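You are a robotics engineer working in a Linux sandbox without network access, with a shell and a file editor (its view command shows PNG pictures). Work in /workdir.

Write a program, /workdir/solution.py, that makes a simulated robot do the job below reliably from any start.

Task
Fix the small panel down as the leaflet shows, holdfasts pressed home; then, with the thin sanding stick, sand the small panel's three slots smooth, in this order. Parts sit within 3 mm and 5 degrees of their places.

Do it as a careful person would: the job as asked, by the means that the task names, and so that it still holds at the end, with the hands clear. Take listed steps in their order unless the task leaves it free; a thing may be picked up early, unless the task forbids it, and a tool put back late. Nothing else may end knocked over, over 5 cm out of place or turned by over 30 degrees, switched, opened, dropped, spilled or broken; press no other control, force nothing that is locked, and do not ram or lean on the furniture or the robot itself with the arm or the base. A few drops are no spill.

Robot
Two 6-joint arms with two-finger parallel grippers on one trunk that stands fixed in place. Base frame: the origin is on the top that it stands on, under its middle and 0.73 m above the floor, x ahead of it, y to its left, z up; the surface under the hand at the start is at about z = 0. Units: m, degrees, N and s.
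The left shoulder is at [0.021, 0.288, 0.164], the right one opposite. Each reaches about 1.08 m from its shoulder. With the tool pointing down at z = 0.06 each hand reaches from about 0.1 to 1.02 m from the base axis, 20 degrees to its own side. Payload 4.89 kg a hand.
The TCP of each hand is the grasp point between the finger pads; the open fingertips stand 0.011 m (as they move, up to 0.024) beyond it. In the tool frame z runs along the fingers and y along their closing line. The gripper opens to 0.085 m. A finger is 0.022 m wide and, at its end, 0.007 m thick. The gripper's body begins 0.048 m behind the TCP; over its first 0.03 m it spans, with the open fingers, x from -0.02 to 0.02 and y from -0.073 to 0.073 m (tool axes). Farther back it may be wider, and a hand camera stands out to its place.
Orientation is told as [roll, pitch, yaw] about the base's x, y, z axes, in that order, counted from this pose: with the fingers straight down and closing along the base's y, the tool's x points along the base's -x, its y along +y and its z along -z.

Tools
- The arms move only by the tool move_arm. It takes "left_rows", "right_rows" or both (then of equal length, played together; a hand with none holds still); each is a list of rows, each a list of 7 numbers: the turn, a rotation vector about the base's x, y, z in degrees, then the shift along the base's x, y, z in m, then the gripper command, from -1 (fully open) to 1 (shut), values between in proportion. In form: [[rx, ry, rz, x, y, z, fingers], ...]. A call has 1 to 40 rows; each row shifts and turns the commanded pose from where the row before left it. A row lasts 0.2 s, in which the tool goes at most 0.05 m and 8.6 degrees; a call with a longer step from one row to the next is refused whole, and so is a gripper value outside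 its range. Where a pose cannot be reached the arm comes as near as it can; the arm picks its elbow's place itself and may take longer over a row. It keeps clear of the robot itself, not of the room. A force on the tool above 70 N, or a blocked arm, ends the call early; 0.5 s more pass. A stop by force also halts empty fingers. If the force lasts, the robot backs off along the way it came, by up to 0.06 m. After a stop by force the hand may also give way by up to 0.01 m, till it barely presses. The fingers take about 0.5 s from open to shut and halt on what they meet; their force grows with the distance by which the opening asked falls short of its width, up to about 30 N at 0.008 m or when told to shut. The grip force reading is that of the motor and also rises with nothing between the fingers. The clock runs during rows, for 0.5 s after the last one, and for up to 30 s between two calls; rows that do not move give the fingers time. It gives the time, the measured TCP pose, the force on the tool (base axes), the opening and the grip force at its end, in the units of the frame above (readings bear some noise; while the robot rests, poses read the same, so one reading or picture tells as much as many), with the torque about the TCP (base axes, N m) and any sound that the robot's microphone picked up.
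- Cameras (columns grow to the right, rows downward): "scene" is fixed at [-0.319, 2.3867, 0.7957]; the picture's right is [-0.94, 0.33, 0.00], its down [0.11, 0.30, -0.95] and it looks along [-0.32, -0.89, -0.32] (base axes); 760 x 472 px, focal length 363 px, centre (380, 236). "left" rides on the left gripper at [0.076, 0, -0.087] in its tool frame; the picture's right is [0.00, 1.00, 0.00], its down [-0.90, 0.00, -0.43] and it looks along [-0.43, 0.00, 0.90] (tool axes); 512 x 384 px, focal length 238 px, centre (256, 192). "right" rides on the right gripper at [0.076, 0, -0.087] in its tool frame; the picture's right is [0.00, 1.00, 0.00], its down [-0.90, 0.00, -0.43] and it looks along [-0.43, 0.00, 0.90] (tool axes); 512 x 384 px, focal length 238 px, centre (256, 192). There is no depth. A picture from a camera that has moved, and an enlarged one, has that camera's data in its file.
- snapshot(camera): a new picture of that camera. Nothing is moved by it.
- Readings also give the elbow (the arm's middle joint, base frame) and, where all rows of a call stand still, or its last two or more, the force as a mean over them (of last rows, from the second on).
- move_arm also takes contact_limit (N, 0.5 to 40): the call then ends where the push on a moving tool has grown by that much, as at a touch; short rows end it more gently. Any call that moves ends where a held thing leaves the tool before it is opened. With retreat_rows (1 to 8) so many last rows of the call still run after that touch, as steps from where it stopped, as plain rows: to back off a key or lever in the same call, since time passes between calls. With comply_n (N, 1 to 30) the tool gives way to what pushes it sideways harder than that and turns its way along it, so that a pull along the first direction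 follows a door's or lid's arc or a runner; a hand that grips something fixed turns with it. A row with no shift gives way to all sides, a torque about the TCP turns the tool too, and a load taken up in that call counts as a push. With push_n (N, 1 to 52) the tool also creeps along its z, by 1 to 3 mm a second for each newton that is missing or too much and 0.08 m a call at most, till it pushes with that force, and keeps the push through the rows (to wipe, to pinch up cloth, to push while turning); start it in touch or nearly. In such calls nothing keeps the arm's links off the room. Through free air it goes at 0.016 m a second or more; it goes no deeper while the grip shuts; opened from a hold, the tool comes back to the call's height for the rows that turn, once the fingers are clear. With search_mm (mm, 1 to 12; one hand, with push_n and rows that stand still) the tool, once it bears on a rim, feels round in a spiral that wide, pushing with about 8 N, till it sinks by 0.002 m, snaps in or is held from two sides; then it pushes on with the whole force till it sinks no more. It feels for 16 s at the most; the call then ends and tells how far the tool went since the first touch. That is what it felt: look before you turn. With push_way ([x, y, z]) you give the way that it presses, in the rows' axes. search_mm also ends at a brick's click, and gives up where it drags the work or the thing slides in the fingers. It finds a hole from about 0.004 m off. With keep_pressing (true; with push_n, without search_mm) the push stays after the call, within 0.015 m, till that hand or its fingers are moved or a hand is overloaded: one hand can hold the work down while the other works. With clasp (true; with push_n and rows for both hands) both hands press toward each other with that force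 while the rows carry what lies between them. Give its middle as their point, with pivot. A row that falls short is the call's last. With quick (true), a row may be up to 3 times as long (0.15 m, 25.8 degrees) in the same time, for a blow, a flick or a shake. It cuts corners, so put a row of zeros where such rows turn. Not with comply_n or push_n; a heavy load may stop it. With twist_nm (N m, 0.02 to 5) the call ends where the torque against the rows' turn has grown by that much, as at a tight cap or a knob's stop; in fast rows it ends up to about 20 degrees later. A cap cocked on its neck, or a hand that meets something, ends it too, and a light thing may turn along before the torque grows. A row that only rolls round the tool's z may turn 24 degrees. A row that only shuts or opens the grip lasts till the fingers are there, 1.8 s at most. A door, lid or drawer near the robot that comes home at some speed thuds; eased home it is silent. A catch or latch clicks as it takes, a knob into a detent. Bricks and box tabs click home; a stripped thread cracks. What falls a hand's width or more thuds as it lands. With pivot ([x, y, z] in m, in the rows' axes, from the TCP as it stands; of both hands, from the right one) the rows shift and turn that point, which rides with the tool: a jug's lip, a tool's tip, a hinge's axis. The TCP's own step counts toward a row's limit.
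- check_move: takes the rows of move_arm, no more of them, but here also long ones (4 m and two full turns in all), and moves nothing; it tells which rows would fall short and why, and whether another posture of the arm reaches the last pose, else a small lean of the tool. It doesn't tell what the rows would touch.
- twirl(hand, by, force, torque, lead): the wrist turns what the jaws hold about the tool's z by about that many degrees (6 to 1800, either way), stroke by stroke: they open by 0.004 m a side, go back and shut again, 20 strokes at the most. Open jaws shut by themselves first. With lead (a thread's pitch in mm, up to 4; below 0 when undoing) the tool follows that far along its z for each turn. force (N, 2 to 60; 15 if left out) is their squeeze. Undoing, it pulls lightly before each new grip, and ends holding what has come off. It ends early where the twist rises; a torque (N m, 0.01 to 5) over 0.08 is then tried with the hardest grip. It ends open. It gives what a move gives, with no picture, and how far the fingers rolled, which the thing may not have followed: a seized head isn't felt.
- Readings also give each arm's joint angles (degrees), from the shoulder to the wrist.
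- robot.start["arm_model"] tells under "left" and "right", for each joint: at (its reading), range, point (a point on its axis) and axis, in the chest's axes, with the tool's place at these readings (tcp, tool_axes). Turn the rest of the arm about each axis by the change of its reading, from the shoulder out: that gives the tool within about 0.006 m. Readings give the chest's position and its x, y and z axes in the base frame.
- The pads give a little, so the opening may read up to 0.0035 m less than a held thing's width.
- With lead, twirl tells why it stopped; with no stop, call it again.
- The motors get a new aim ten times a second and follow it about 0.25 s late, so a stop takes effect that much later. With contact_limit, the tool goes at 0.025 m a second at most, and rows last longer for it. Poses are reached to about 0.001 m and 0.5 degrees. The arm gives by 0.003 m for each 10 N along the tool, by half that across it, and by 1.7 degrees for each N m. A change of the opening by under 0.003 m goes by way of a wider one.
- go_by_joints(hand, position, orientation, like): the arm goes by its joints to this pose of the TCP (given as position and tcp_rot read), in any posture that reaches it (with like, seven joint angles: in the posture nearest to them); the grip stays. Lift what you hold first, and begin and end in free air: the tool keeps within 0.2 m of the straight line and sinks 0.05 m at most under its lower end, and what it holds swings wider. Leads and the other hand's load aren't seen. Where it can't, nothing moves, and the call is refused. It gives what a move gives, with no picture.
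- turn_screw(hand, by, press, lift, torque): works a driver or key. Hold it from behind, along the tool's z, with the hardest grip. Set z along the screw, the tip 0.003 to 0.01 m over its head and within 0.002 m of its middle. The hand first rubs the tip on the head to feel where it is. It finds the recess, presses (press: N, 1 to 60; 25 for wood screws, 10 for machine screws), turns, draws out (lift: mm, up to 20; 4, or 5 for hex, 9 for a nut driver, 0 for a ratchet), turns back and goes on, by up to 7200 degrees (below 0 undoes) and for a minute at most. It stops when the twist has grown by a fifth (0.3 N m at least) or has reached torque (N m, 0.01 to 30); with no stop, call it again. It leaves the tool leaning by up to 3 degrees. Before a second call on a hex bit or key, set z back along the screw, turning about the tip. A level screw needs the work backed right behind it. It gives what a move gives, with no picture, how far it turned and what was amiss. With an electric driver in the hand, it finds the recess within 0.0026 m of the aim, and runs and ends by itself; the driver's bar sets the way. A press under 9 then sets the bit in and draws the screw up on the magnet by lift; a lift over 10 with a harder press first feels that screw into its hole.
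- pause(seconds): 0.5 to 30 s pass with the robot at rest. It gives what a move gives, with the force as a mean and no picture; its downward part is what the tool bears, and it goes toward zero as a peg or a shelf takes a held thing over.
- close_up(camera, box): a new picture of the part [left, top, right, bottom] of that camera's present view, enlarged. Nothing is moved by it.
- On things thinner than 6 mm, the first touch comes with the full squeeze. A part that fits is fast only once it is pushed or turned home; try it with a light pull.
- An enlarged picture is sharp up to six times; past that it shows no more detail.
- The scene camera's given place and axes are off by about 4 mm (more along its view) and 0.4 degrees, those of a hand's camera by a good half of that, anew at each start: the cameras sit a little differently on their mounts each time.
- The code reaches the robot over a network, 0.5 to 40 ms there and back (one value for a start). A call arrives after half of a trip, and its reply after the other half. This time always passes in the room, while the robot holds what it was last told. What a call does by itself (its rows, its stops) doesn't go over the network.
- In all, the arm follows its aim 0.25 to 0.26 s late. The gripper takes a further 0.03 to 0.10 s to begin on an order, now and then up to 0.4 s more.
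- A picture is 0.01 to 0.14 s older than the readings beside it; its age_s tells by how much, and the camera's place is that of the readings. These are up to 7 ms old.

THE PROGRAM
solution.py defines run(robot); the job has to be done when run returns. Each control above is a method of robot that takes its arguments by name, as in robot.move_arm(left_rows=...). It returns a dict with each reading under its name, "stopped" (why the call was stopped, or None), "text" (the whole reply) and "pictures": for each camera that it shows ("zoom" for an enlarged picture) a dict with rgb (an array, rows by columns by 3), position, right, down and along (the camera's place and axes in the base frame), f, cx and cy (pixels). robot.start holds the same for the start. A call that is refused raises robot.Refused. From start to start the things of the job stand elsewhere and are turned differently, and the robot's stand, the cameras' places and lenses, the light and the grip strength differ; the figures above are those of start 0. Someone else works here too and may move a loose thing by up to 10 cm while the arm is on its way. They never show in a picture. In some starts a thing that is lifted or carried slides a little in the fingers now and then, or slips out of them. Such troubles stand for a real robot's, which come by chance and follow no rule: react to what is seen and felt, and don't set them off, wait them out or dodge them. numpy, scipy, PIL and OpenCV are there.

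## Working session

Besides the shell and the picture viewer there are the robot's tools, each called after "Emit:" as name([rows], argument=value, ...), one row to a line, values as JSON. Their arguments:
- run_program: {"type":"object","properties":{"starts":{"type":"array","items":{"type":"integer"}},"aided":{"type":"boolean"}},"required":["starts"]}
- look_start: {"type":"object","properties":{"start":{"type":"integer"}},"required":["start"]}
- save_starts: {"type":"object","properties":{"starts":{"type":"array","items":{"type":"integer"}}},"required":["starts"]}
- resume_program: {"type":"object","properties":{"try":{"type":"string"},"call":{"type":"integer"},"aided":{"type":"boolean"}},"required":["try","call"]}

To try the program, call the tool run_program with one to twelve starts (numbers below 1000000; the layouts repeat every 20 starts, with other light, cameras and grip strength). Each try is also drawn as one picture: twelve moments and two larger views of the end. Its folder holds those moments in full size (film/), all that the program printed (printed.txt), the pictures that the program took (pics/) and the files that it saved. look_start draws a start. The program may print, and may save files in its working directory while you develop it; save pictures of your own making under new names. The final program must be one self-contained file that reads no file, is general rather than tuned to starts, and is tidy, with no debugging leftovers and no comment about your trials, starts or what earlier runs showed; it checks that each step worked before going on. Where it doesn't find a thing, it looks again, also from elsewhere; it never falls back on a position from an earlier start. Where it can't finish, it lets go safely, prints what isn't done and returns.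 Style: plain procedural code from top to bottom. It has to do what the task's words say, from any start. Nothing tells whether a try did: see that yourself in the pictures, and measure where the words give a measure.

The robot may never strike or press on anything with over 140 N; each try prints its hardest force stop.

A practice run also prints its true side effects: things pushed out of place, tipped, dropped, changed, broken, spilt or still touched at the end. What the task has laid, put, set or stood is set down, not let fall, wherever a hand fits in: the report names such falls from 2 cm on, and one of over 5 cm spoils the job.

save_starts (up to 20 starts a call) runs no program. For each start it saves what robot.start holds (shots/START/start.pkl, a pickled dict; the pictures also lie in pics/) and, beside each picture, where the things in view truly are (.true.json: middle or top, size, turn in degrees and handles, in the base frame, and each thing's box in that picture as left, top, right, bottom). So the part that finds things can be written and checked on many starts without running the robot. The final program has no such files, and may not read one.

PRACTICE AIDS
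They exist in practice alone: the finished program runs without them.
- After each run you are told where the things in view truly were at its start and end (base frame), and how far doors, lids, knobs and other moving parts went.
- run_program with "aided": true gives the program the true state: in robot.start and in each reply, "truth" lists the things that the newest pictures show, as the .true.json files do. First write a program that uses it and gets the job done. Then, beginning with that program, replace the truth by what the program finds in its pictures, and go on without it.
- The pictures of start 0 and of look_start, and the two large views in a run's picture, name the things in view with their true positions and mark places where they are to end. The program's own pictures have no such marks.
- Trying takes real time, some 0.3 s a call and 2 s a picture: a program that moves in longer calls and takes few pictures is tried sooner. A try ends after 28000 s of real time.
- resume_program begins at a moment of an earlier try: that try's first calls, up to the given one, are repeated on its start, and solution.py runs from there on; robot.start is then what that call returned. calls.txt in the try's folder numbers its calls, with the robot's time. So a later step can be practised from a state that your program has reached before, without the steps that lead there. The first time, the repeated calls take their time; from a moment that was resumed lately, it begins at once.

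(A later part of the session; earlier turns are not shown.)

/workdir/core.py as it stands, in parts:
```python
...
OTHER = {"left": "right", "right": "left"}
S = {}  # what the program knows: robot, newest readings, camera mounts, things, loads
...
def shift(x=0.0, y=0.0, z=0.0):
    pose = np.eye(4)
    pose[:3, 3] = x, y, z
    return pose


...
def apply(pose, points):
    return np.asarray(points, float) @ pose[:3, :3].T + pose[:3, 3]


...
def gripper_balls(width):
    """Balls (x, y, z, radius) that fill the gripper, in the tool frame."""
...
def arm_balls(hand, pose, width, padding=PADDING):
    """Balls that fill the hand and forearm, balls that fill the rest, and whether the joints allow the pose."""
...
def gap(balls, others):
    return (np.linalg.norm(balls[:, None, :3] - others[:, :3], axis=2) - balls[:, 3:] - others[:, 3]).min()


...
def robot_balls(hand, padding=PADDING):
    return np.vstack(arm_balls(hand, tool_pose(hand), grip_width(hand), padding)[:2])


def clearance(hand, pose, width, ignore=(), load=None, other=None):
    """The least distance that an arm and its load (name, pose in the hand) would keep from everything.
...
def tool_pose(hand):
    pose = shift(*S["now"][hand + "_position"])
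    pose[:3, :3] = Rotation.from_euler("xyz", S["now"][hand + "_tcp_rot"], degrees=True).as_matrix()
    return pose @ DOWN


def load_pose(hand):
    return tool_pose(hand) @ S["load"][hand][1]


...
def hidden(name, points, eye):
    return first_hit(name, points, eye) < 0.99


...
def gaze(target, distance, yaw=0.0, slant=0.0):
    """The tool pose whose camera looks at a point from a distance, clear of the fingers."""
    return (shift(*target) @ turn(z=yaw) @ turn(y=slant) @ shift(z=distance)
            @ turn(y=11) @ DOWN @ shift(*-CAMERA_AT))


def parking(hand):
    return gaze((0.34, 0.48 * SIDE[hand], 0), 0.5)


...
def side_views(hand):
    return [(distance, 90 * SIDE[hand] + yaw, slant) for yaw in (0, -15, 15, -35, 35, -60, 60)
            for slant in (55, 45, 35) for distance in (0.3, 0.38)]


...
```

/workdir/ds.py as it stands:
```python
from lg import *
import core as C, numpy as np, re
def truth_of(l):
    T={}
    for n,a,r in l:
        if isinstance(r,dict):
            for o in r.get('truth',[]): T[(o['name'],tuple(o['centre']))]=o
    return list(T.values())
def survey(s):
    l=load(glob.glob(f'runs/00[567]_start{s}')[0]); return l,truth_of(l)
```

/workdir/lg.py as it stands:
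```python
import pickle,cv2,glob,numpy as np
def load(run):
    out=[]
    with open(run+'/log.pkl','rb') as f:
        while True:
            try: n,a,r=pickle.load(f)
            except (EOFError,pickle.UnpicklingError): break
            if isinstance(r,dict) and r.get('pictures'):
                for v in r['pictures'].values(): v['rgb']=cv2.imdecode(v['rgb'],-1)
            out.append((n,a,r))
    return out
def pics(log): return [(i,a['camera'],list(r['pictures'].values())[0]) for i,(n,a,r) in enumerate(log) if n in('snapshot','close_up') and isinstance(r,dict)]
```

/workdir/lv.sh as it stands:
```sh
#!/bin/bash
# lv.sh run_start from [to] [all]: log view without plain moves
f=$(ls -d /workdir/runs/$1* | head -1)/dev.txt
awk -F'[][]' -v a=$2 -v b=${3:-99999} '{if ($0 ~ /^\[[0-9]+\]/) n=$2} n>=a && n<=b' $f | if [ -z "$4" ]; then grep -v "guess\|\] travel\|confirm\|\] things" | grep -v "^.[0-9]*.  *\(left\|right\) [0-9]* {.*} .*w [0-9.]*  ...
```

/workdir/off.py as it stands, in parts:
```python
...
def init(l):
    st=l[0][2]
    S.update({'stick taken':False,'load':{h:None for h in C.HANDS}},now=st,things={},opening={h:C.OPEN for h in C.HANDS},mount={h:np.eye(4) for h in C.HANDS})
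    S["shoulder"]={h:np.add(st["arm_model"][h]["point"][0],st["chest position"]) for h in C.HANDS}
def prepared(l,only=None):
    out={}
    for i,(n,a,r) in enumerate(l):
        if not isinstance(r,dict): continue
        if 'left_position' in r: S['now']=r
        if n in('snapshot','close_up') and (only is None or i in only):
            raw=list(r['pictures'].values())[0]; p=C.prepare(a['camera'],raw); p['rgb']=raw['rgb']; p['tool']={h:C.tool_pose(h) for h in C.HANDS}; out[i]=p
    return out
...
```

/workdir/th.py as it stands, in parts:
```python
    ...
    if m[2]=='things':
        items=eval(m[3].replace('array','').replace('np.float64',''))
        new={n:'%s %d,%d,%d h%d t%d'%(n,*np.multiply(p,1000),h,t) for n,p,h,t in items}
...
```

```bash
cd /workdir; for s in 212 213 216 218 219 220 221; do echo "== $s"; ./lv.sh 029_start$s 0 | grep -B5 -A2 TROUBLE | cut -c1-200; done
```

```text
== 212
[118] grasp 'panel', 'left', [-0., 0., -1.], [-0. , -0.033 , 0.0251], 0.054 0.0186
[123] check panel 0.89 [ 0.003 , 0.0009, -0.039 ], [ 0. , -0.0005, 0. ]
[135] before closing 0.76
[139] in hand panel 0.8 [ 0.007 , 0.3879, -0.0488], [-0.0008, -0.0003, 0.0015]
[141] left 17 {} [0.3749 0.2999 0.1341] F [ 0.8 0.1 -0.4] w 0.0002 ['stopped in row 7 left hand: the held thing left the tool']
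[141] TROUBLE the left hand did not get through: stopped in row 7 left hand: the held thing left the tool
[170] grasp 'holdfast', 'right', [-0., -0., -1.], [-0.0026, 0.0213, 0.072 ], 0.034 0.0186
[170] grasp 'holdfast 2', 'right', [-0.0831, 0.7129, -0.6964], [-0.0065, 0.0211, -0.0053], 0.034 -0.0272
== 213
[154] STEP 'set_holdfast', 
[154] grasp 'holdfast 2', 'right', [-0., 0., -1.], [-0.0026, 0.0213, 0.072 ], 0.034 0.0187
[162] check holdfast 2 0.98 [-0.0008, -0.0016, 0.2057], [0.0007, 0.0024, 0. ]
[169] right 22 {'contact_limit': 4.0} [ 0.3104 -0.5319 0.0285] F [-1.2 1.3 4.4] w 0.0343 ["stopped in row 21 right hand: contact's line, as far along as the tool got"]
[174] before closing 0.0
[174] TROUBLE the holdfast is not between the fingers
[205] STEP 'set_holdfast', 
[205] grasp 'holdfast', 'right', [-0., -0., -1.], [-0.0026, 0.0213, 0.072 ], 0.034 0.0179
== 216
[343] check stick 0.85 [ 0.5886, -0.5796, 0.5139], [ 0.002 , 0.0021, -0.0006]
[355] before closing 0.76
[356] way [0., 0., 0.], [0., 0., 0.]
[360] watch left 0.38, 90, 45
[364] in hand stick 0.84 [-0.0237, 0.4436, 0.3222], [-0.0018, -0.0001, 0.0021]
[371] TROUBLE the right hand cannot reach that far
[374] lay down [0.48 0.12 0.0063]
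[408] STEP 'sand', 
== 218
[250] check holdfast 2 0.89 [-0.0002, -0.0009, -0.6303], [ 0.0002, -0.0005, 0. ]
[257] right 22 {'contact_limit': 4.0} [ 0.565 -0.3412 0.0259] F [-0.1 0. 0.8] w 0.0239 ["stopped in row 21 right hand: contact's line, as far along as the tool got"]
[259] before closing 0.65
[260] way [0., 0., 0.], [0., 0., 0.]
[262] right 5 {} [ 0.5641 -0.3408 0.0616] F [-0.6 -1.6 0.5] w 0.0 ['stopped in row 5 right hand: the held thing left the tool']
[262] TROUBLE the right hand was stopped: stopped in row 5 right hand: the held thing left the tool
[293] STEP 'set_holdfast', 
[293] grasp 'holdfast 2', 'right', [ 0.2316, 0.1156, -0.9659], [-0.0029, 0.0233, 0.0783], 0.024 -0.0064
== 219
[158] STEP 'set_holdfast', 
[158] grasp 'holdfast 2', 'right', [ 0., 0., -1.], [-0.0026, 0.0213, 0.072 ], 0.034 0.0183
[166] check holdfast 2 0.93 [ 0.0002, 0.0003, -0.1253], [-0.0003, 0.0017, 0. ]
[173] right 22 {'contact_limit': 4.0} [ 0.3585 -0.4288 0.0234] F [-0.1 -0.8 1.3] w 0.0344 ["stopped in row 22 right hand: contact's line, as far along as the tool got"]
[175] before closing 0.0
[175] TROUBLE the holdfast is not between the fingers
[206] STEP 'set_holdfast', 
[206] grasp 'holdfast', 'left', [-0., 0., -1.], [-0.0026, 0.0213, 0.072 ], 0.034 0.0107
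== 220
[121] STEP 'set_part', 'panel',
[121] grasp 'panel', 'left', [-0.2405, -0.0956, -0.9659], [ 0.0057, -0.033 , 0.0272], 0.054 0.0152
[121] grasp 'panel', 'left', [-0.2405, -0.0956, -0.9659], [ 0.0057, -0.033 , 0.0272], 0.054 0.0152
[126] check panel 0.86 [ 0.0016, -0.0003, 0.0106], [ 0.0001, -0.0007, 0. ]
[136] before closing 0.85
[139] TROUBLE the panel has slipped out of the fingers
[168] grasp 'holdfast', 'left', [ 0., 0., -1.], [-0.0026, -0.0213, 0.077 ], 0.034 0.0024
[168] grasp 'holdfast', 'left', [ 0., 0., -1.], [-0.0026, -0.0213, 0.077 ], 0.034 0.0024
--
[296] check holdfast 0.89 [-0.0003, 0.0008, -0.5223], [-0.0005, 0.0001, 0. ]
[302] left 22 {'contact_limit': 4.0} [ 0.5131 -0.0742 0.0232] F [0.2 0.4 0. ] w 0.0345 ["stopped in row 22 left hand: contact's line, as far along as the tool got"]
[304] before closing 0.72
[305] way [0., 0., 0.], [0., 0., 0.]
[307] left 5 {} [ 0.5134 -0.0741 0.0596] F [-0.3 0.5 0.3] w 0.0 ['stopped in row 5 left hand: the held thing left the tool']
[307] TROUBLE the left hand was stopped: stopped in row 5 left hand: the held thing left the tool
[336] STEP 'set_holdfast', 
[336] grasp 'holdfast', 'right', [-0.0844, -0.2447, -0.9659], [-0.0029, -0.0233, 0.0707], 0.034 -0.0065
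== 221
[49] grasp 'holdfast 2', 'left', [-0., 0., -1.], [-0.0026, 0.0213, 0.072 ], 0.034 0.0181
[49] STEP 'set_part', 'block',
[49] grasp 'block', 'right', [ 0., -0., -1.], [0. , 0. , 0.047], 0.074 0.0139
[49] grasp 'block', 'right', [ 0., -0., -1.], [0. , 0. , 0.047], 0.074 0.0139
[54] check block 0.0 [-0. , 0. , -5.6513], [-0.0043, 0.0019, -0. ]
[54] TROUBLE the block is not where it was
[85] grasp 'holdfast', 'right', [-0.1453, 0.4784, -0.866 ], [-0.0029, 0.0235, 0.0598], 0.034 0.011
[85] grasp 'holdfast 2', 'left', [-0., 0., -1.], [-0.0026, 0.0213, 0.072 ], 0.034 0.0181
[85] STEP 'set_part', 'block',
[85] grasp 'block', 'right', [ 0., -0., -1.], [0. , 0. , 0.047], 0.074 0.019
[85] grasp 'block', 'right', [ 0., -0., -1.], [0. , 0. , 0.047], 0.074 0.019
[88] check block 0.93 [-0.0003, -0.0015, -0.0546], [0.0006, 0.0012, 0. ]
[92] TROUBLE the fingers touched something on their way to the block
[123] grasp 'holdfast', 'right', [-0.1438, 0.4789, -0.866 ], [-0.0029, 0.0235, 0.0598], 0.034 0.011
[123] grasp 'holdfast 2', 'left', [-0., 0., -1.], [-0.0026, 0.0213, 0.072 ], 0.034 0.0181
```

View /workdir/runs/029_start220/film.png

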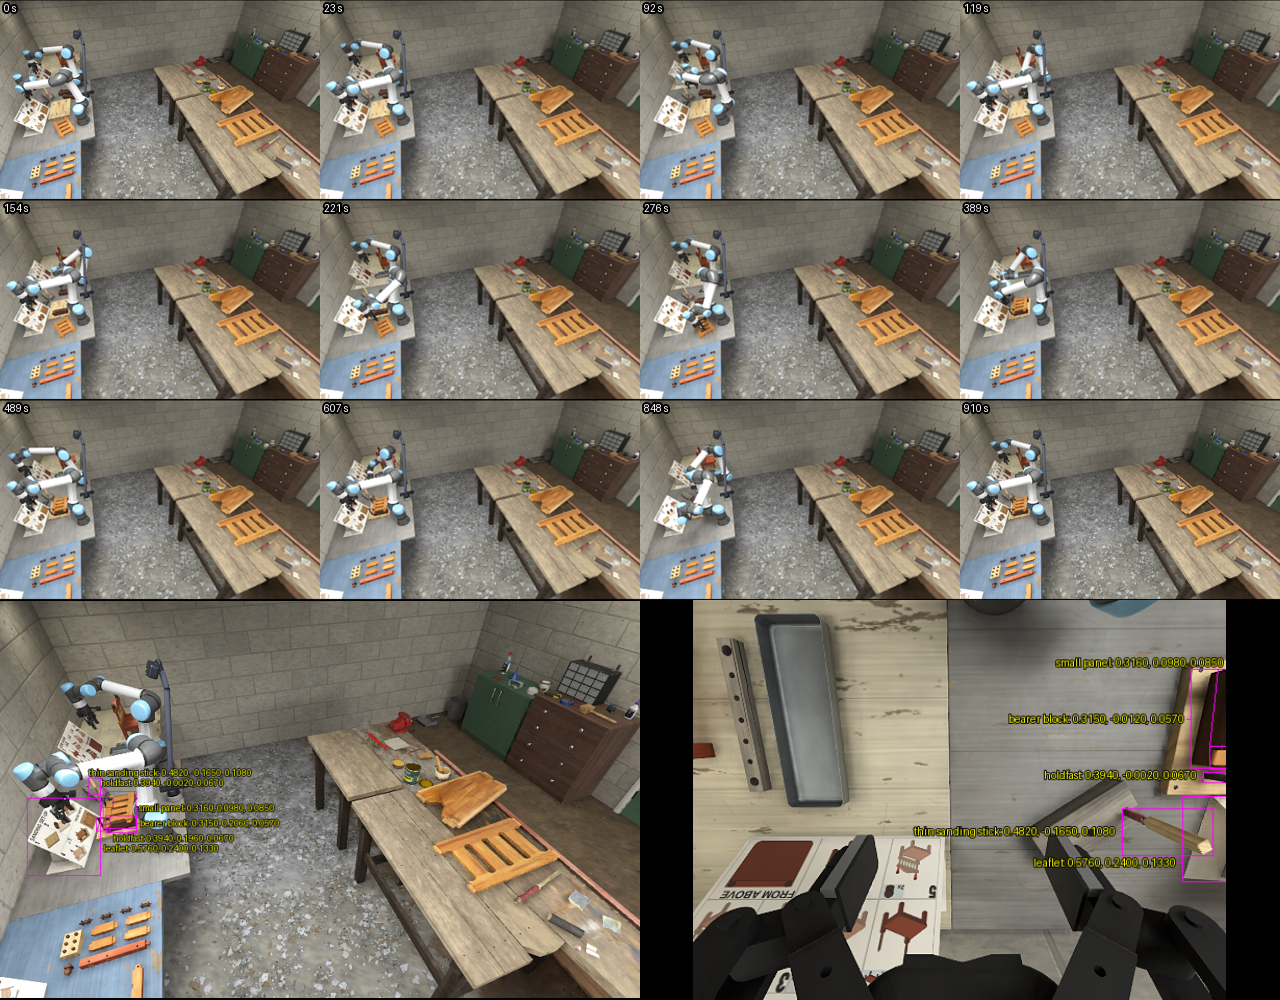

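```bash
cd /workdir && ./lv.sh 029_start216 355 470 all | grep -v "guess\|confirm" | cut -c1-170 | head -80; ./lv.sh 029_start221 85 95 all | cut -c1-200 | grep -v "guess\|confirm"; python3 - <<'EOF'
from off import *
l=load('runs/029_start216')
for i in range(365,372):
    n,a,r=l[i]
    if n=='check_move': print(i,a,r)
    elif n=='move_arm': print(i,r['right_position'],r['right_tcp_rot'],r['right_joint angles'])
EOF
```

```text
[355] before closing 0.76
[356] right 4 {} [ 0.4027 -0.1708 0.167 ] F [0.2 1.2 1. ] w 0.0152 
[356] way [0., 0., 0.], [0., 0., 0.]
[358] right 7 {} [ 0.4031 -0.1708 0.2217] F [ 0.3 -0.6 -1. ] w 0.0152 
[359] travel right [0.2657 0.1136 0.272 ] margin 0.03 rows 15 top 0.31000000000000005 ends 0.025303687894934118 0.0359999999999999
[360] right 17 {} [0.2668 0.1129 0.2709] F [-0.1 0.9 1. ] w 0.0148 
[360] watch left 0.38, 90, 45
[361] travel left [0.2672 0.3518 0.3089] margin 0.03 rows 15 top 0.3943961934994078 ends 0.10929693758755321 0.031808487372335624
[362] left 17 {} [0.2671 0.3517 0.3079] F [0.7 0.1 0. ] w 0.0851 
[364] in hand stick 0.84 [-0.0237, 0.4436, 0.3222], [-0.0018, -0.0001, 0.0021]
[365] right 3 {} [0.2658 0.1139 0.27 ] F [0.5 0.2 0.1] w 0.0148 
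[366] right 3 {} [0.2658 0.114 0.2699] F [ 0. 0.1 -0.6] w 0.0148 
[367] right 3 {} [0.2665 0.1129 0.2708] F [-0.3 -0.6 0.2] w 0.0148 
[368] right 3 {} [0.2665 0.1139 0.2694] F [ 0. 0.7 -0.8] w 0.0148 
[370] right 18 {'contact_limit': 4.0} [0.2666 0.1136 0.1913] F [0.9 0.2 0. ] w 0.0148 
[371] TROUBLE the right hand cannot reach that far
[372] left 4 {} [0.2671 0.3517 0.3079] F [-0.3 -0.9 -0.8] w 0.0851 
[374] right 16 {'contact_limit': 15.0} [0.2664 0.1138 0.2617] F [ 0.3 0.3 -0.3] w 0.0148 
[374] lay down [0.48 0.12 0.0063]
[375] travel left [0.398 0.48 0.4001] margin 0.03 rows 15 top 0.40009695139143586 ends 0.03065050833644222 0.10870327498477231
[376] left 17 {} [0.3976 0.4808 0.3994] F [0.4 0.1 0.2] w 0.0851 
[377] travel right [ 0.48 -0.0275 0.1229] margin 0.03 rows 23 top 0.28 ends 0.019378358912969414 0.0437745603655161
[378] right 25 {} [ 0.4809 -0.0281 0.1226] F [-0.9 0.9 -0.6] w 0.0148 
[380] right 17 {'contact_limit': 6.0} [ 0.4806 -0.0277 0.0516] F [ 0.4 -1.8 3.2] w 0.0148 
[381] right 4 {} [ 0.4807 -0.0278 0.0495] F [-0.5 0.3 0.6] w 0.0306 
[383] right 10 {} [ 0.48 -0.1126 0.0805] F [-0.7 0. 0.2] w 0.0306 
[384] travel right [ 0.398 -0.48 0.4001] margin 0.03 rows 17 top 0.40009695139143586 ends 0.016788131195381258 0.2417840033606879
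[385] right 19 {} [ 0.3994 -0.4783 0.4001] F [-0.5 0.2 0.2] w 0.0853 
[386] travel left [0.418 0.42 0.4001] margin 0.03 rows 2 top 0.40009695139143586 ends 0.24134391595744203 0.2310966699133168
[387] left 4 {} [0.4178 0.4202 0.3996] F [-0.6 0.5 -0.3] w 0.0851 
[389] travel left [0.298 0.12 0.4001] margin 0.03 rows 10 top 0.40009695139143586 ends 0.2313000323058514 0.20582385952274834
[390] left 12 {} [0.2974 0.1194 0.4002] F [ 0.2 -0.2 -0.1] w 0.0851 
[392] travel left [0.558 0.08 0.4001] margin 0.03 rows 8 top 0.4001871189239295 ends 0.205311677282082 0.09109666991331666
[393] left 10 {} [0.559 0.081 0.3994] F [0. 0.3 0.1] w 0.0851 
[395] travel left [0.398 0.48 0.4001] margin 0.03 rows 13 top 0.40009695139143586 ends 0.09056536762485323 0.2417840033606879
[396] left 15 {} [0.398 0.4797 0.4022] F [-0.3 0.4 0.7] w 0.0851 
[397] travel right [ 0.508 -0.45 0.4001] margin 0.03 rows 4 top 0.40009923784785895 ends 0.24341904032426304 0.1410966699133166
[398] right 6 {} [ 0.5088 -0.4498 0.3989] F [-0.1 0.4 -1.5] w 0.0853 
[400] travel right [ 0.328 -0.33 0.4001] margin 0.03 rows 7 top 0.40009695139143586 ends 0.14123432768779742 0.23802465506488668
[401] right 9 {} [ 0.3274 -0.3317 0.4015] F [-0.1 0.4 0.2] w 0.0853 
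[403] travel right [ 0.248 -0.1 0.4001] margin 0.03 rows 7 top 0.4012995644844909 ends 0.23811932938089986 0.15209453149881214
[404] right 9 {} [ 0.2479 -0.1002 0.4001] F [0.6 0.4 0.9] w 0.0853 
[406] travel right [ 0.558 -0.17 0.4001] margin 0.03 rows 10 top 0.4000996951391436 ends 0.15227807446074393 0.09109666991331666
[407] right 12 {} [ 0.5586 -0.1698 0.3999] F [-0.4 -0.4 0. ] w 0.0853 
[408] things ['board', [0.2854, 0.0467, 0.025 ], -0.0, 0, 'leaflet', [0.6222, 0.0746, 0. ], -1.9, 0, 'leaflet 2', [ 0.5948, -0.7776, 0. ], -0.1, 0, 'stand', [ 0.394 , -0.
[408] STEP 'sand', 
[408] grasp 'stick', 'left', [-0., -0., -1.], [-0.0215, 0. , 0.108 ], 0.036000000000000004 0.0169
[409] travel right [ 0.398 -0.48 0.4001] margin 0.03 rows 10 top 0.40009695139143586 ends 0.0909670247419343 0.2417840033606879
[410] right 12 {} [ 0.3966 -0.4802 0.4011] F [-0.1 0.8 0.2] w 0.0853 
[411] travel left [0.4214 0.0217 0.1705] margin 0.03 rows 15 top 0.38684438076107125 ends 0.24262600230326936 0.07436740567048505
[412] left 17 {} [0.4209 0.022 0.169 ] F [-0.7 0.2 1. ] w 0.0851 
[414] travel left [0.4814 0.0201 0.1205] margin 0.03 rows 3 top 0.15282190380535648 ends 0.07289212872703699 0.04897179180701498
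[415] left 5 {} [0.4814 0.0214 0.1208] F [ 0.5 -0.3 0.6] w 0.0851 
[416] check stick 0.81 [ 0.0004, -0.0005, -0.014 ], [-0.0005, -0. , 0. ]
[417] left 4 {} [0.4814 0.0213 0.1209] F [ 0.5 -0.6 1.2] w 0.0363 
[418] left 3 {} [0.4813 0.0195 0.1203] F [-0.6 -0.1 -0.4] w 0.0363 
[419] left 3 {} [0.4804 0.0202 0.1206] F [-0.1 -0.2 -0.4] w 0.0363 
[421] left 22 {'contact_limit': 4.0} [0.4816 0.0198 0.0242] F [-0.7 -0.2 -0.1] w 0.0363 
[422] left 3 {} [0.4806 0.02 0.024 ] F [-0.4 0.1 -0.7] w 0.0363 
[423] left 3 {} [0.4808 0.0201 0.024 ] F [-0.2 0.3 0.2] w 0.0363 
[424] left 3 {} [0.4808 0.0201 0.024 ] F [-0.4 -0.4 0.2] w 0.0363 
[425] before closing 0.91
[426] left 4 {} [0.4808 0.02 0.0242] F [ 0. -0.8 0.3] w 0.0155 
[426] way [0., 0., 0.], [0., 0., 0.]
[428] left 7 {} [0.4811 0.0197 0.0788] F [-0.7 0.5 0.4] w 0.0155 
[428] meeting [0.42 0.3456 0.0521] [ 0. -0.4226 0.9063] [-0. -0.9063 -0.4226]
[429] travel left [0.42 0.3137 0.1565] margin 0.03 rows 14 top 0.1565281857865823 ends 0.05164909438361005 0.09857443329275817
[430] left 16 {} [0.4198 0.3137 0.1562] F [ 0.6 -0.5 -0.3] w 0.0146 
[431] travel right [0.4196 0.241 0.2767] margin 0.03 rows 23 top 0.3955948543609149 ends 0.24156639417244435 0.1370662676172366
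[432] right 25 {} [0.4205 0.2431 0.2757] F [-0.7 0. 0.8] w 0.0853 
[434] in hand stick 0.9 [ 4.3261, 0.2313, -0.3417], [-0.0004, 0.0125, -0.0007]
[435] right 4 {} [0.4207 0.2429 0.2758] F [-0.5 -0.1 0.2] w 0.0364 
[437] right 3 {} [0.4193 0.2363 0.2678] F [ 0.7 0. -0.2] w 0.0364 
[438] right 3 {} [0.4195 0.2373 0.2668] F [ 0.3 -0.5 -0.7] w 0.0364 
[439] right 3 {} [0.4197 0.2374 0.268 ] F [ 0.9 0.4 -0.3] w 0.0364 
[440] right 3 {} [0.4193 0.2362 0.2678] F [ 0.3 -1.1 0.2] w 0.0364 
[442] right 21 {'contact_limit': 4.0} [0.4191 0.2792 0.1898] F [-0.1 0. 0.1] w 0.0364 
[443] right 3 {} [0.42 0.2812 0.1894] F [-1.6 0.7 0.7] w 0.0364 
[444] right 3 {} [0.4199 0.281 0.189 ] F [-1.5 -0.6 1.6] w 0.0364 
[445] right 4 {} [0.4198 0.2809 0.1893] F [-0.3 0.9 1.1] w 0.0146 
[85] things ['board', [0.3358, 0.0968, 0.025 ], -0.0, 0, 'leaflet', [0.6647, 0.1363, 0. ], 0.0, 0, 'leaflet 2', [ 0.6458, -0.7272, 0. ], 0.2, 0, 'stand', [ 0.5049, -0.218 , 0. ], -72.4, 0, 'panel', [0
[85] grasp 'holdfast', 'right', [-0.1453, 0.4784, -0.866 ], [-0.0029, 0.0235, 0.0598], 0.034 0.011
[85] grasp 'holdfast 2', 'left', [-0., 0., -1.], [-0.0026, 0.0213, 0.072 ], 0.034 0.0181
[85] STEP 'set_part', 'block',
[85] grasp 'block', 'right', [ 0., -0., -1.], [0. , 0. , 0.047], 0.074 0.019
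[85] grasp 'block', 'right', [ 0., -0., -1.], [0. , 0. , 0.047], 0.074 0.019
[86] travel right [ 0.3543 -0.2606 0.137 ] margin 0.03 rows 10 top 0.37541036353651436 ends 0.08879825807224129 0.08976172309920774
[87] right 12 {} [ 0.3548 -0.2616 0.1406] F [ 0.1 -0.1 -0.6] w 0.0852 
[88] check block 0.93 [-0.0003, -0.0015, -0.0546], [0.0006, 0.0012, 0. ]
[89] right 4 {} [ 0.3549 -0.2615 0.1406] F [ 0.7 -0.9 0. ] w 0.0739 
[90] right 3 {} [ 0.355 -0.2591 0.137 ] F [-0.4 -0.1 -0.8] w 0.0739 
[92] right 20 {'contact_limit': 4.0} [ 0.3531 -0.2562 0.046 ] F [-0.3 -0.5 -0.5] w 0.0739 
[92] TROUBLE the fingers touched something on their way to the block
[93] left 4 {} [0.3979 0.4814 0.4002] F [0. 0.4 0.3] w 0.0851 
[94] right 4 {} [ 0.353 -0.2563 0.046 ] F [-0.1 0.3 -0.5] w 0.0842 
365 [0.2658, 0.1139, 0.27] [0.4, -0.3, -0.2] [55.4, 9.3, 0.0, 91.3, 101.1, 90.0, 55.6]
366 [0.2658, 0.114, 0.2699] [-0.1, -0.2, -0.2] [55.5, 9.6, 0.0, 90.8, 100.5, 90.3, 55.7]
367 [0.2665, 0.1129, 0.2708] [-0.1, -0.2, -0.2] [55.4, 9.5, 0.0, 90.9, 100.4, 90.3, 55.6]
368 [0.2665, 0.1139, 0.2694] [-0.1, -0.2, -0.2] [55.4, 9.6, 0.0, 90.8, 100.5, 90.3, 55.6]
369 {'right_rows': [[0.00557759376297571, -0.004598821404150102, 0.003711908297912248, -1.54861520390015e-05, -2.1027269757140088e-05, -0.004907346831478754, 1.0], [0.005577593762975707, -0.004598821404150117, 0.0037119082979122056, -1.548615203905701e-05, -2.1027269757153966e-05, -0.004907346831478754, 1.0], [0.005577593762975712, -0.0045988214041501295, 0.0037119082979122607, -1.54861520390015e-05, -2.1027269757140088e-05, -0.004907346831478754, 1.0], [0.005577593762975721, -0.004598821404150122, 0.003711908297912218, -1.54861520390015e-05, -2.1027269757140088e-05, -0.004907346831478782, 1.0], [0.005577593762975714, -0.004598821404150131, 0.003711908297912248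, -1.548615203905701e-05, -2.1027269757153966e-05, -0.004907346831478754, 1.0], [0.005577593762975717, -0.004598821404150109, 0.0037119082979122403, -1.54861520390015e-05, -2.1027269757140088e-05, -0.004907346831478782, 1.0], [0.005577593762975719, -0.004598821404150106, 0.003711908297912257, -1.548615203905701e-05, -2.1027269757140088e-05, -0.004907346831478754, 1.0], [0.005577593762975721, -0.00459882140415017, 0.0037119082979122165, -1.54861520390015e-05, -2.1027269757140088e-05, -0.004907346831478754, 1.0], [0.005577593762975709, -0.00459882140415009, 0.003711908297912228, -1.54861520390015e-05, -2.1027269757153966e-05, -0.004907346831478754, 1.0], [0.0055775937629757135, -0.0045988214041501, 0.0037119082979122516, -1.548615203905701e-05, -2.1027269757140088e-05, -0.004907346831478754, 1.0], [0.00557759376297571, -0.00459882140415008, 0.003711908297912241, -1.54861520390015e-05, -2.1027269757140088e-05, -0.004907346831478782, 1.0], [0.005577593762975715, -0.004598821404150133, 0.0037119082979122585, -1.548615203905701e-05, -2.1027269757153966e-05, -0.004907346831478754, 1.0], [0.005577593762975707, -0.004598821404150141, 0.0037119082979122295, -1.54861520390015e-05, -2.1027269757140088e-05, -0.004907346831478754, 1.0], [0.005577593762975717, -0.004598821404150095, 0.003711908297912243, -1.54861520390015e-05, -2.1027269757140088e-05, -0.004907346831478782, 1.0], [0.005577593762975732, -0.004598821404150135, 0.003711908297912235, -1.548615203905701e-05, -2.1027269757153966e-05, -0.004907346831478754, 1.0], [0.0055775937629757065, -0.004598821404150138, 0.0037119082979122373, -1.54861520390015e-05, -2.1027269757140088e-05, -0.004907346831478754, 1.0]]} {'stopped': None, 'text': 'every row is in reach', 'every row is in reach': '', 'pictures': {}}
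370 [0.2666, 0.1136, 0.1913] [0.1, -0.5, 0.1] [55.5, 12.4, 0.0, 99.5, 112.2, 90.4, 55.3]
371 {'right_rows': [[0.0, 0.0, 0.0, -0.009200683722894842, -0.001122093890191564, -0.00010640166165756804, 1.0], [0.0, 0.0, 0.0, -0.009200683722894842, -0.001122093890191564, -0.00010640166165759579, 1.0], [0.0, 0.0, 0.0, -0.009200683722894815, -0.00112209389019155, -0.00010640166165756804, 1.0], [0.0, 0.0, 0.0, -0.009200683722894842, -0.001122093890191564, -0.00010640166165756804, 1.0]]} {'stopped': None, 'text': 'right hand would fall short: row 4 (row 4: the arm would meet the other arm; short by 0.004 m and 0.0 degrees; no clear posture reaches the last pose from here; it does with the tool turned by [-11.0, 11.0, 0.0] degrees about the base axes)', 'right hand would fall short': 'row 4 (row 4: the arm would meet the other arm; short by 0.004 m and 0.0 degrees; no clear posture reaches the last pose from here; it does with the tool turned by [-11.0, 11.0, 0.0] degrees about the base axes)', 'pictures': {}}
```

```bash
cd /workdir && cat > t51.py <<'EOF'
from off import *
import sys
np.set_printoptions(precision=3,suppress=True,linewidth=200)
l=load('runs/029_start216'); init(l)
S['now']=l[370][2]; r=l[370][2]
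print(r['left_joint angles'],r['left_elbow'],r['right_joint angles'],r['right_elbow'])
L=C.robot_balls('left',0.0)
for dx in (0,-0.018,-0.033,-0.037,-0.05):
    p=C.shift(dx,-0.004,0)@C.tool_pose('right'); R=np.vstack(C.arm_balls('right',p,0.015,0.0)[:2])
    d=np.linalg.norm(R[:,None,:3]-L[:,:3],axis=2)-R[:,3:]-L[:,3]; i,j=np.unravel_index(d.argmin(),d.shape)
    print(dx,round(d.min(),4),i,R[i],j,L[j],len(R),len(C.gripper_balls(0.01)),C.clearance('right',p,0.015))
    Lp=np.vstack(C.arm_balls('left',C.parking('left'),0.085,0.0)[:2]); print('   parked',C.gap(R,Lp))
EOF
python3 t51.py; grep -l "cannot reach" runs/*/dev.txt runs/*/printed.txt; for f in runs/0[12]*/dev.txt; do awk -v f=$f '/STEP/{s=$3} /fall short|fell short|short by/{if (s ~ /sand/) print f, $0}' $f | cut -c1-300; done | head
```

```text
[-65.4, -35.1, 0.0, 123.4, 34.7, 70.0, 14.4] [-0.0346, 0.1962, 0.5122] [55.5, 12.4, 0.0, 99.5, 112.2, 90.4, 55.3] [0.1049, -0.3398, 0.581]
0 0.0626 71 [0.229 0.058 0.433 0.043] 127 [0.104 0.132 0.512 0.06 ] 128 66 0.05255218871124292
   parked 0.11625580885984063
-0.018 0.0485 68 [0.246 0.109 0.463 0.044] 127 [0.104 0.132 0.512 0.06 ] 128 66 0.03846964783281447
   parked 0.10522423078514556
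-0.033 0.0345 68 [0.231 0.109 0.463 0.044] 127 [0.104 0.132 0.512 0.06 ] 128 66 0.024534499985430468
   parked 0.09713837520603129
-0.037 0.0309 68 [0.227 0.109 0.463 0.044] 127 [0.104 0.132 0.512 0.06 ] 128 66 0.0208570532074615
   parked 0.09517738105660885
-0.05 0.019 68 [0.214 0.109 0.463 0.044] 127 [0.104 0.132 0.512 0.06 ] 128 66 0.009044424574856042
   parked 0.08943948819767904
runs/028_start52/dev.txt
runs/029_start216/dev.txt
runs/028_start52/printed.txt
runs/029_start216/printed.txt
runs/025_start30/dev.txt [865] TROUBLE the right hand did not get through: it fell short
```

```bash
cd /workdir && grep -h "\] watch" runs/029*/dev.txt runs/028*/dev.txt runs/027*/dev.txt | sed 's/.*watch//' | sort | uniq -c | sort -rn; cat > t52.py <<'EOF'
# for every watch in the logs: chosen view with and without sway, and the gap to the other arm
from off import *
import sys,re,glob,itertools
np.set_printoptions(precision=3,suppress=True,linewidth=200)
for d in sorted(glob.glob('runs/029*')):
    l=load(d); init(l); out=[]
    for line in open(d+'/dev.txt'):
        m=re.match(r'\[(\d+)\] watch (\w+) \((.*)\)',line)
        if not m: continue
        n,hand,view=int(m[1]),m[2],eval(m[3])
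        if view[2]==35 and view[0]==0.3 and 0: continue
        k=next(i for i in range(n,len(l)) if l[i][0] in('snapshot','close_up'))
        S.update(pickle.loads(pickle.dumps(l[k][2]['S'])))
        S['now']=next(l[i][2] for i in range(n,0,-1) if isinstance(l[i][2],dict) and 'left_position' in l[i][2])
        o=C.OTHER[hand]
        if not S['load'][o]: continue
        name=S['load'][o][0]; pts=C.apply(C.load_pose(o),[[0,0,0],[0,0,0.08]])
        res=[]
        for sway in (0,0.03,0.05):
            other=C.robot_balls(o)+[0,0,0,sway]
            for v in C.side_views(hand):
                pose=C.gaze(pts.mean(0),*v)
                if not C.hidden(name,pts,C.apply(pose,C.CAMERA_AT)).any() and C.clearance(hand,pose,C.OPEN,other=other)>0.03:
                    res.append((v,round(C.gap(np.vstack(C.arm_balls(hand,pose,C.OPEN,0)[:2]),C.robot_balls(o,0)),3))); break
            else: res.append(None)
        print(d[-3:],name[:5],hand[0],C.load_pose(o)[:2,3],view,str(res).replace('np.float64',''))
EOF
python3 t52.py
```

```text
     49  right (0.3, -90, 55)
     45  right (0.3, -90, 35)
     33  left (0.3, 90, 55)
     32  left (0.38, 90, 55)
     32  left (0.3, 90, 35)
      4  right (0.38, -90, 55)
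      4  right (0.38, -90, 45)
      3  right (0.38, -90, 35)
      1  right (0.3, -90, 45)
      1  left (0.38, 90, 45)
      1  left (0.3, 75, 35)
212 holdf r [0.418 0.097] (0.3, -90, 55) [((0.3, -90, 55), (0.149)), ((0.3, -90, 55), (0.149)), ((0.3, -90, 55), (0.149))]
212 holdf r [ 0.416 -0.101] (0.3, -90, 55) [((0.3, -90, 55), (0.149)), ((0.3, -90, 55), (0.149)), ((0.3, -90, 55), (0.149))]
212 stick l [0.314 0.063] (0.38, 90, 55) [((0.38, 90, 55), (0.148)), ((0.38, 90, 55), (0.148)), ((0.38, 90, 55), (0.148))]
212 stick l [ 0.566 -0.229] (0.38, 90, 55) [((0.38, 90, 55), (0.206)), ((0.38, 90, 55), (0.206)), ((0.38, 90, 55), (0.206))]
213 holdf r [0.418 0.047] (0.38, -90, 35) [((0.38, -90, 35), (0.139)), ((0.38, -90, 35), (0.139)), ((0.38, -90, 35), (0.139))]
213 holdf r [ 0.417 -0.151] (0.3, -90, 55) [((0.3, -90, 55), (0.147)), ((0.3, -90, 55), (0.147)), ((0.3, -90, 55), (0.147))]
213 stick l [0.313 0.012] (0.3, 90, 55) [((0.3, 90, 55), (0.165)), ((0.3, 90, 55), (0.165)), ((0.3, 90, 55), (0.165))]
213 stick l [ 0.477 -0.277] (0.3, 90, 55) [((0.3, 90, 55), (0.164)), ((0.3, 90, 55), (0.164)), ((0.3, 90, 55), (0.164))]
214 holdf r [0.417 0.196] (0.3, -90, 35) [((0.3, -90, 35), (0.094)), ((0.3, -90, 35), (0.094)), ((0.3, -90, 35), (0.094))]
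214 holdf l [ 0.416 -0.003] (0.3, 90, 55) [((0.3, 90, 55), (0.148)), ((0.3, 90, 55), (0.148)), ((0.3, 90, 55), (0.148))]
214 stick l [0.314 0.161] (0.38, 90, 55) [((0.38, 90, 55), (0.079)), ((0.38, 90, 55), (0.079)), ((0.3, 90, 35), (0.101))]
214 stick l [ 0.458 -0.18 ] (0.3, 90, 55) [((0.3, 90, 55), (0.164)), ((0.3, 90, 55), (0.164)), ((0.3, 90, 55), (0.164))]
215 holdf r [0.416 0.196] (0.3, -90, 55) [((0.3, -90, 55), (0.148)), ((0.3, -90, 55), (0.148)), ((0.3, -90, 55), (0.148))]
215 holdf r [ 0.418 -0.002] (0.3, -90, 55) [((0.3, -90, 55), (0.149)), ((0.3, -90, 55), (0.149)), ((0.3, -90, 55), (0.149))]
215 stick l [0.315 0.165] (0.38, 90, 55) [((0.38, 90, 55), (0.082)), ((0.38, 90, 55), (0.082)), ((0.3, 90, 35), (0.101))]
215 stick l [ 0.523 -0.128] (0.3, 90, 55) [((0.3, 90, 55), (0.164)), ((0.3, 90, 55), (0.164)), ((0.3, 90, 55), (0.164))]
216 holdf r [0.368 0.145] (0.38, -90, 35) [((0.38, -90, 35), (0.139)), ((0.38, -90, 35), (0.139)), ((0.38, -90, 35), (0.139))]
216 holdf l [ 0.369 -0.052] (0.3, 90, 55) [((0.3, 90, 55), (0.149)), ((0.3, 90, 55), (0.149)), ((0.3, 90, 55), (0.149))]
216 stick l [0.267 0.113] (0.38, 90, 45) [((0.38, 90, 45), (0.042)), ((0.3, 90, 35), (0.097)), ((0.3, 90, 35), (0.097))]
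216 stick l [0.265 0.113] (0.3, 90, 35) [((0.3, 90, 35), (0.089)), ((0.3, 90, 35), (0.089)), ((0.3, 75, 55), (0.11))]
216 stick l [ 0.403 -0.171] (0.3, 90, 55) [((0.3, 90, 55), (0.161)), ((0.3, 90, 55), (0.161)), ((0.3, 90, 55), (0.161))]
217 holdf l [ 0.416 -0.001] (0.3, 90, 55) [((0.3, 90, 55), (0.149)), ((0.3, 90, 55), (0.149)), ((0.3, 90, 55), (0.149))]
217 holdf r [0.417 0.197] (0.3, -90, 35) [((0.3, -90, 35), (0.094)), ((0.3, -90, 35), (0.094)), ((0.3, -90, 35), (0.094))]
217 stick l [0.315 0.163] (0.38, 90, 55) [((0.38, 90, 55), (0.079)), ((0.38, 90, 55), (0.079)), ((0.3, 90, 35), (0.1))]
217 stick l [ 0.455 -0.163] (0.3, 90, 55) [((0.3, 90, 55), (0.164)), ((0.3, 90, 55), (0.164)), ((0.3, 90, 55), (0.164))]
218 holdf r [0.416 0.198] (0.3, -90, 55) [((0.3, -90, 55), (0.148)), ((0.3, -90, 55), (0.148)), ((0.3, -90, 55), (0.148))]
218 holdf r [ 0.418 -0.001] (0.3, -90, 55) [((0.3, -90, 55), (0.149)), ((0.3, -90, 55), (0.149)), ((0.3, -90, 55), (0.149))]
218 stick l [0.315 0.164] (0.38, 90, 55) [((0.38, 90, 55), (0.08)), ((0.38, 90, 55), (0.08)), ((0.3, 90, 35), (0.1))]
218 stick l [ 0.563 -0.122] (0.3, 90, 55) [((0.3, 90, 55), (0.164)), ((0.3, 90, 55), (0.164)), ((0.3, 90, 55), (0.164))]
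219 holdf l [ 0.418 -0.101] (0.3, 90, 55) [((0.3, 90, 55), (0.149)), ((0.3, 90, 55), (0.149)), ((0.3, 90, 55), (0.149))]
219 holdf r [0.417 0.097] (0.38, -90, 55) [((0.38, -90, 55), (0.194)), ((0.38, -90, 55), (0.194)), ((0.38, -90, 55), (0.194))]
219 stick l [0.313 0.062] (0.38, 90, 55) [((0.38, 90, 55), (0.149)), ((0.38, 90, 55), (0.149)), ((0.38, 90, 55), (0.149))]
219 stick l [ 0.553 -0.227] (0.3, 90, 55) [((0.3, 90, 55), (0.164)), ((0.3, 90, 55), (0.164)), ((0.3, 90, 55), (0.164))]
220 holdf r [0.416 0.197] (0.3, -90, 35) [((0.3, -90, 35), (0.095)), ((0.3, -90, 35), (0.095)), ((0.3, -90, 35), (0.095))]
220 holdf r [ 0.417 -0.002] (0.38, -90, 55) [((0.38, -90, 55), (0.194)), ((0.38, -90, 55), (0.194)), ((0.38, -90, 55), (0.194))]
220 stick l [0.314 0.164] (0.38, 90, 55) [((0.38, 90, 55), (0.081)), ((0.38, 90, 55), (0.081)), ((0.3, 90, 35), (0.1))]
220 stick l [ 0.484 -0.166] (0.38, 90, 55) [((0.38, 90, 55), (0.207)), ((0.38, 90, 55), (0.207)), ((0.38, 90, 55), (0.207))]
221 holdf l [ 0.417 -0.002] (0.3, 90, 55) [((0.3, 90, 55), (0.149)), ((0.3, 90, 55), (0.149)), ((0.3, 90, 55), (0.149))]
221 holdf r [0.415 0.195] (0.38, -90, 45) [((0.38, -90, 45), (0.166)), ((0.38, -90, 45), (0.166)), ((0.38, -90, 45), (0.166))]
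221 stick l [0.315 0.161] (0.38, 90, 55) [((0.38, 90, 55), (0.08)), ((0.38, 90, 55), (0.08)), ((0.3, 90, 35), (0.102))]
221 stick l [ 0.492 -0.144] (0.3, 90, 55) [((0.3, 90, 55), (0.165)), ((0.3, 90, 55), (0.165)), ((0.3, 90, 55), (0.165))]
222 holdf r [0.416 0.198] (0.3, -90, 35) [((0.3, -90, 35), (0.094)), ((0.3, -90, 35), (0.094)), ((0.3, -90, 35), (0.094))]
222 holdf r [ 0.414 -0.002] (0.3, -90, 55) [((0.3, -90, 55), (0.148)), ((0.3, -90, 55), (0.148)), ((0.3, -90, 55), (0.148))]
222 stick l [0.314 0.168] (0.38, 90, 55) [((0.38, 90, 55), (0.077)), ((0.38, 90, 55), (0.077)), ((0.3, 90, 35), (0.094))]
222 stick l [ 0.474 -0.149] (0.3, 90, 55) [((0.3, 90, 55), (0.164)), ((0.3, 90, 55), (0.164)), ((0.3, 90, 55), (0.164))]
223 holdf r [0.417 0.195] (0.38, -90, 45) [((0.38, -90, 45), (0.165)), ((0.38, -90, 45), (0.165)), ((0.38, -90, 45), (0.165))]
223 holdf r [ 0.416 -0.001] (0.3, -90, 55) [((0.3, -90, 55), (0.147)), ((0.3, -90, 55), (0.147)), ((0.3, -90, 55), (0.147))]
223 stick l [0.317 0.166] (0.38, 90, 55) [((0.38, 90, 55), (0.08)), ((0.38, 90, 55), (0.08)), ((0.3, 90, 35), (0.099))]
223 stick l [ 0.51  -0.109] (0.3, 90, 55) [((0.3, 90, 55), (0.163)), ((0.3, 90, 55), (0.163)), ((0.3, 90, 55), (0.163))]
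```

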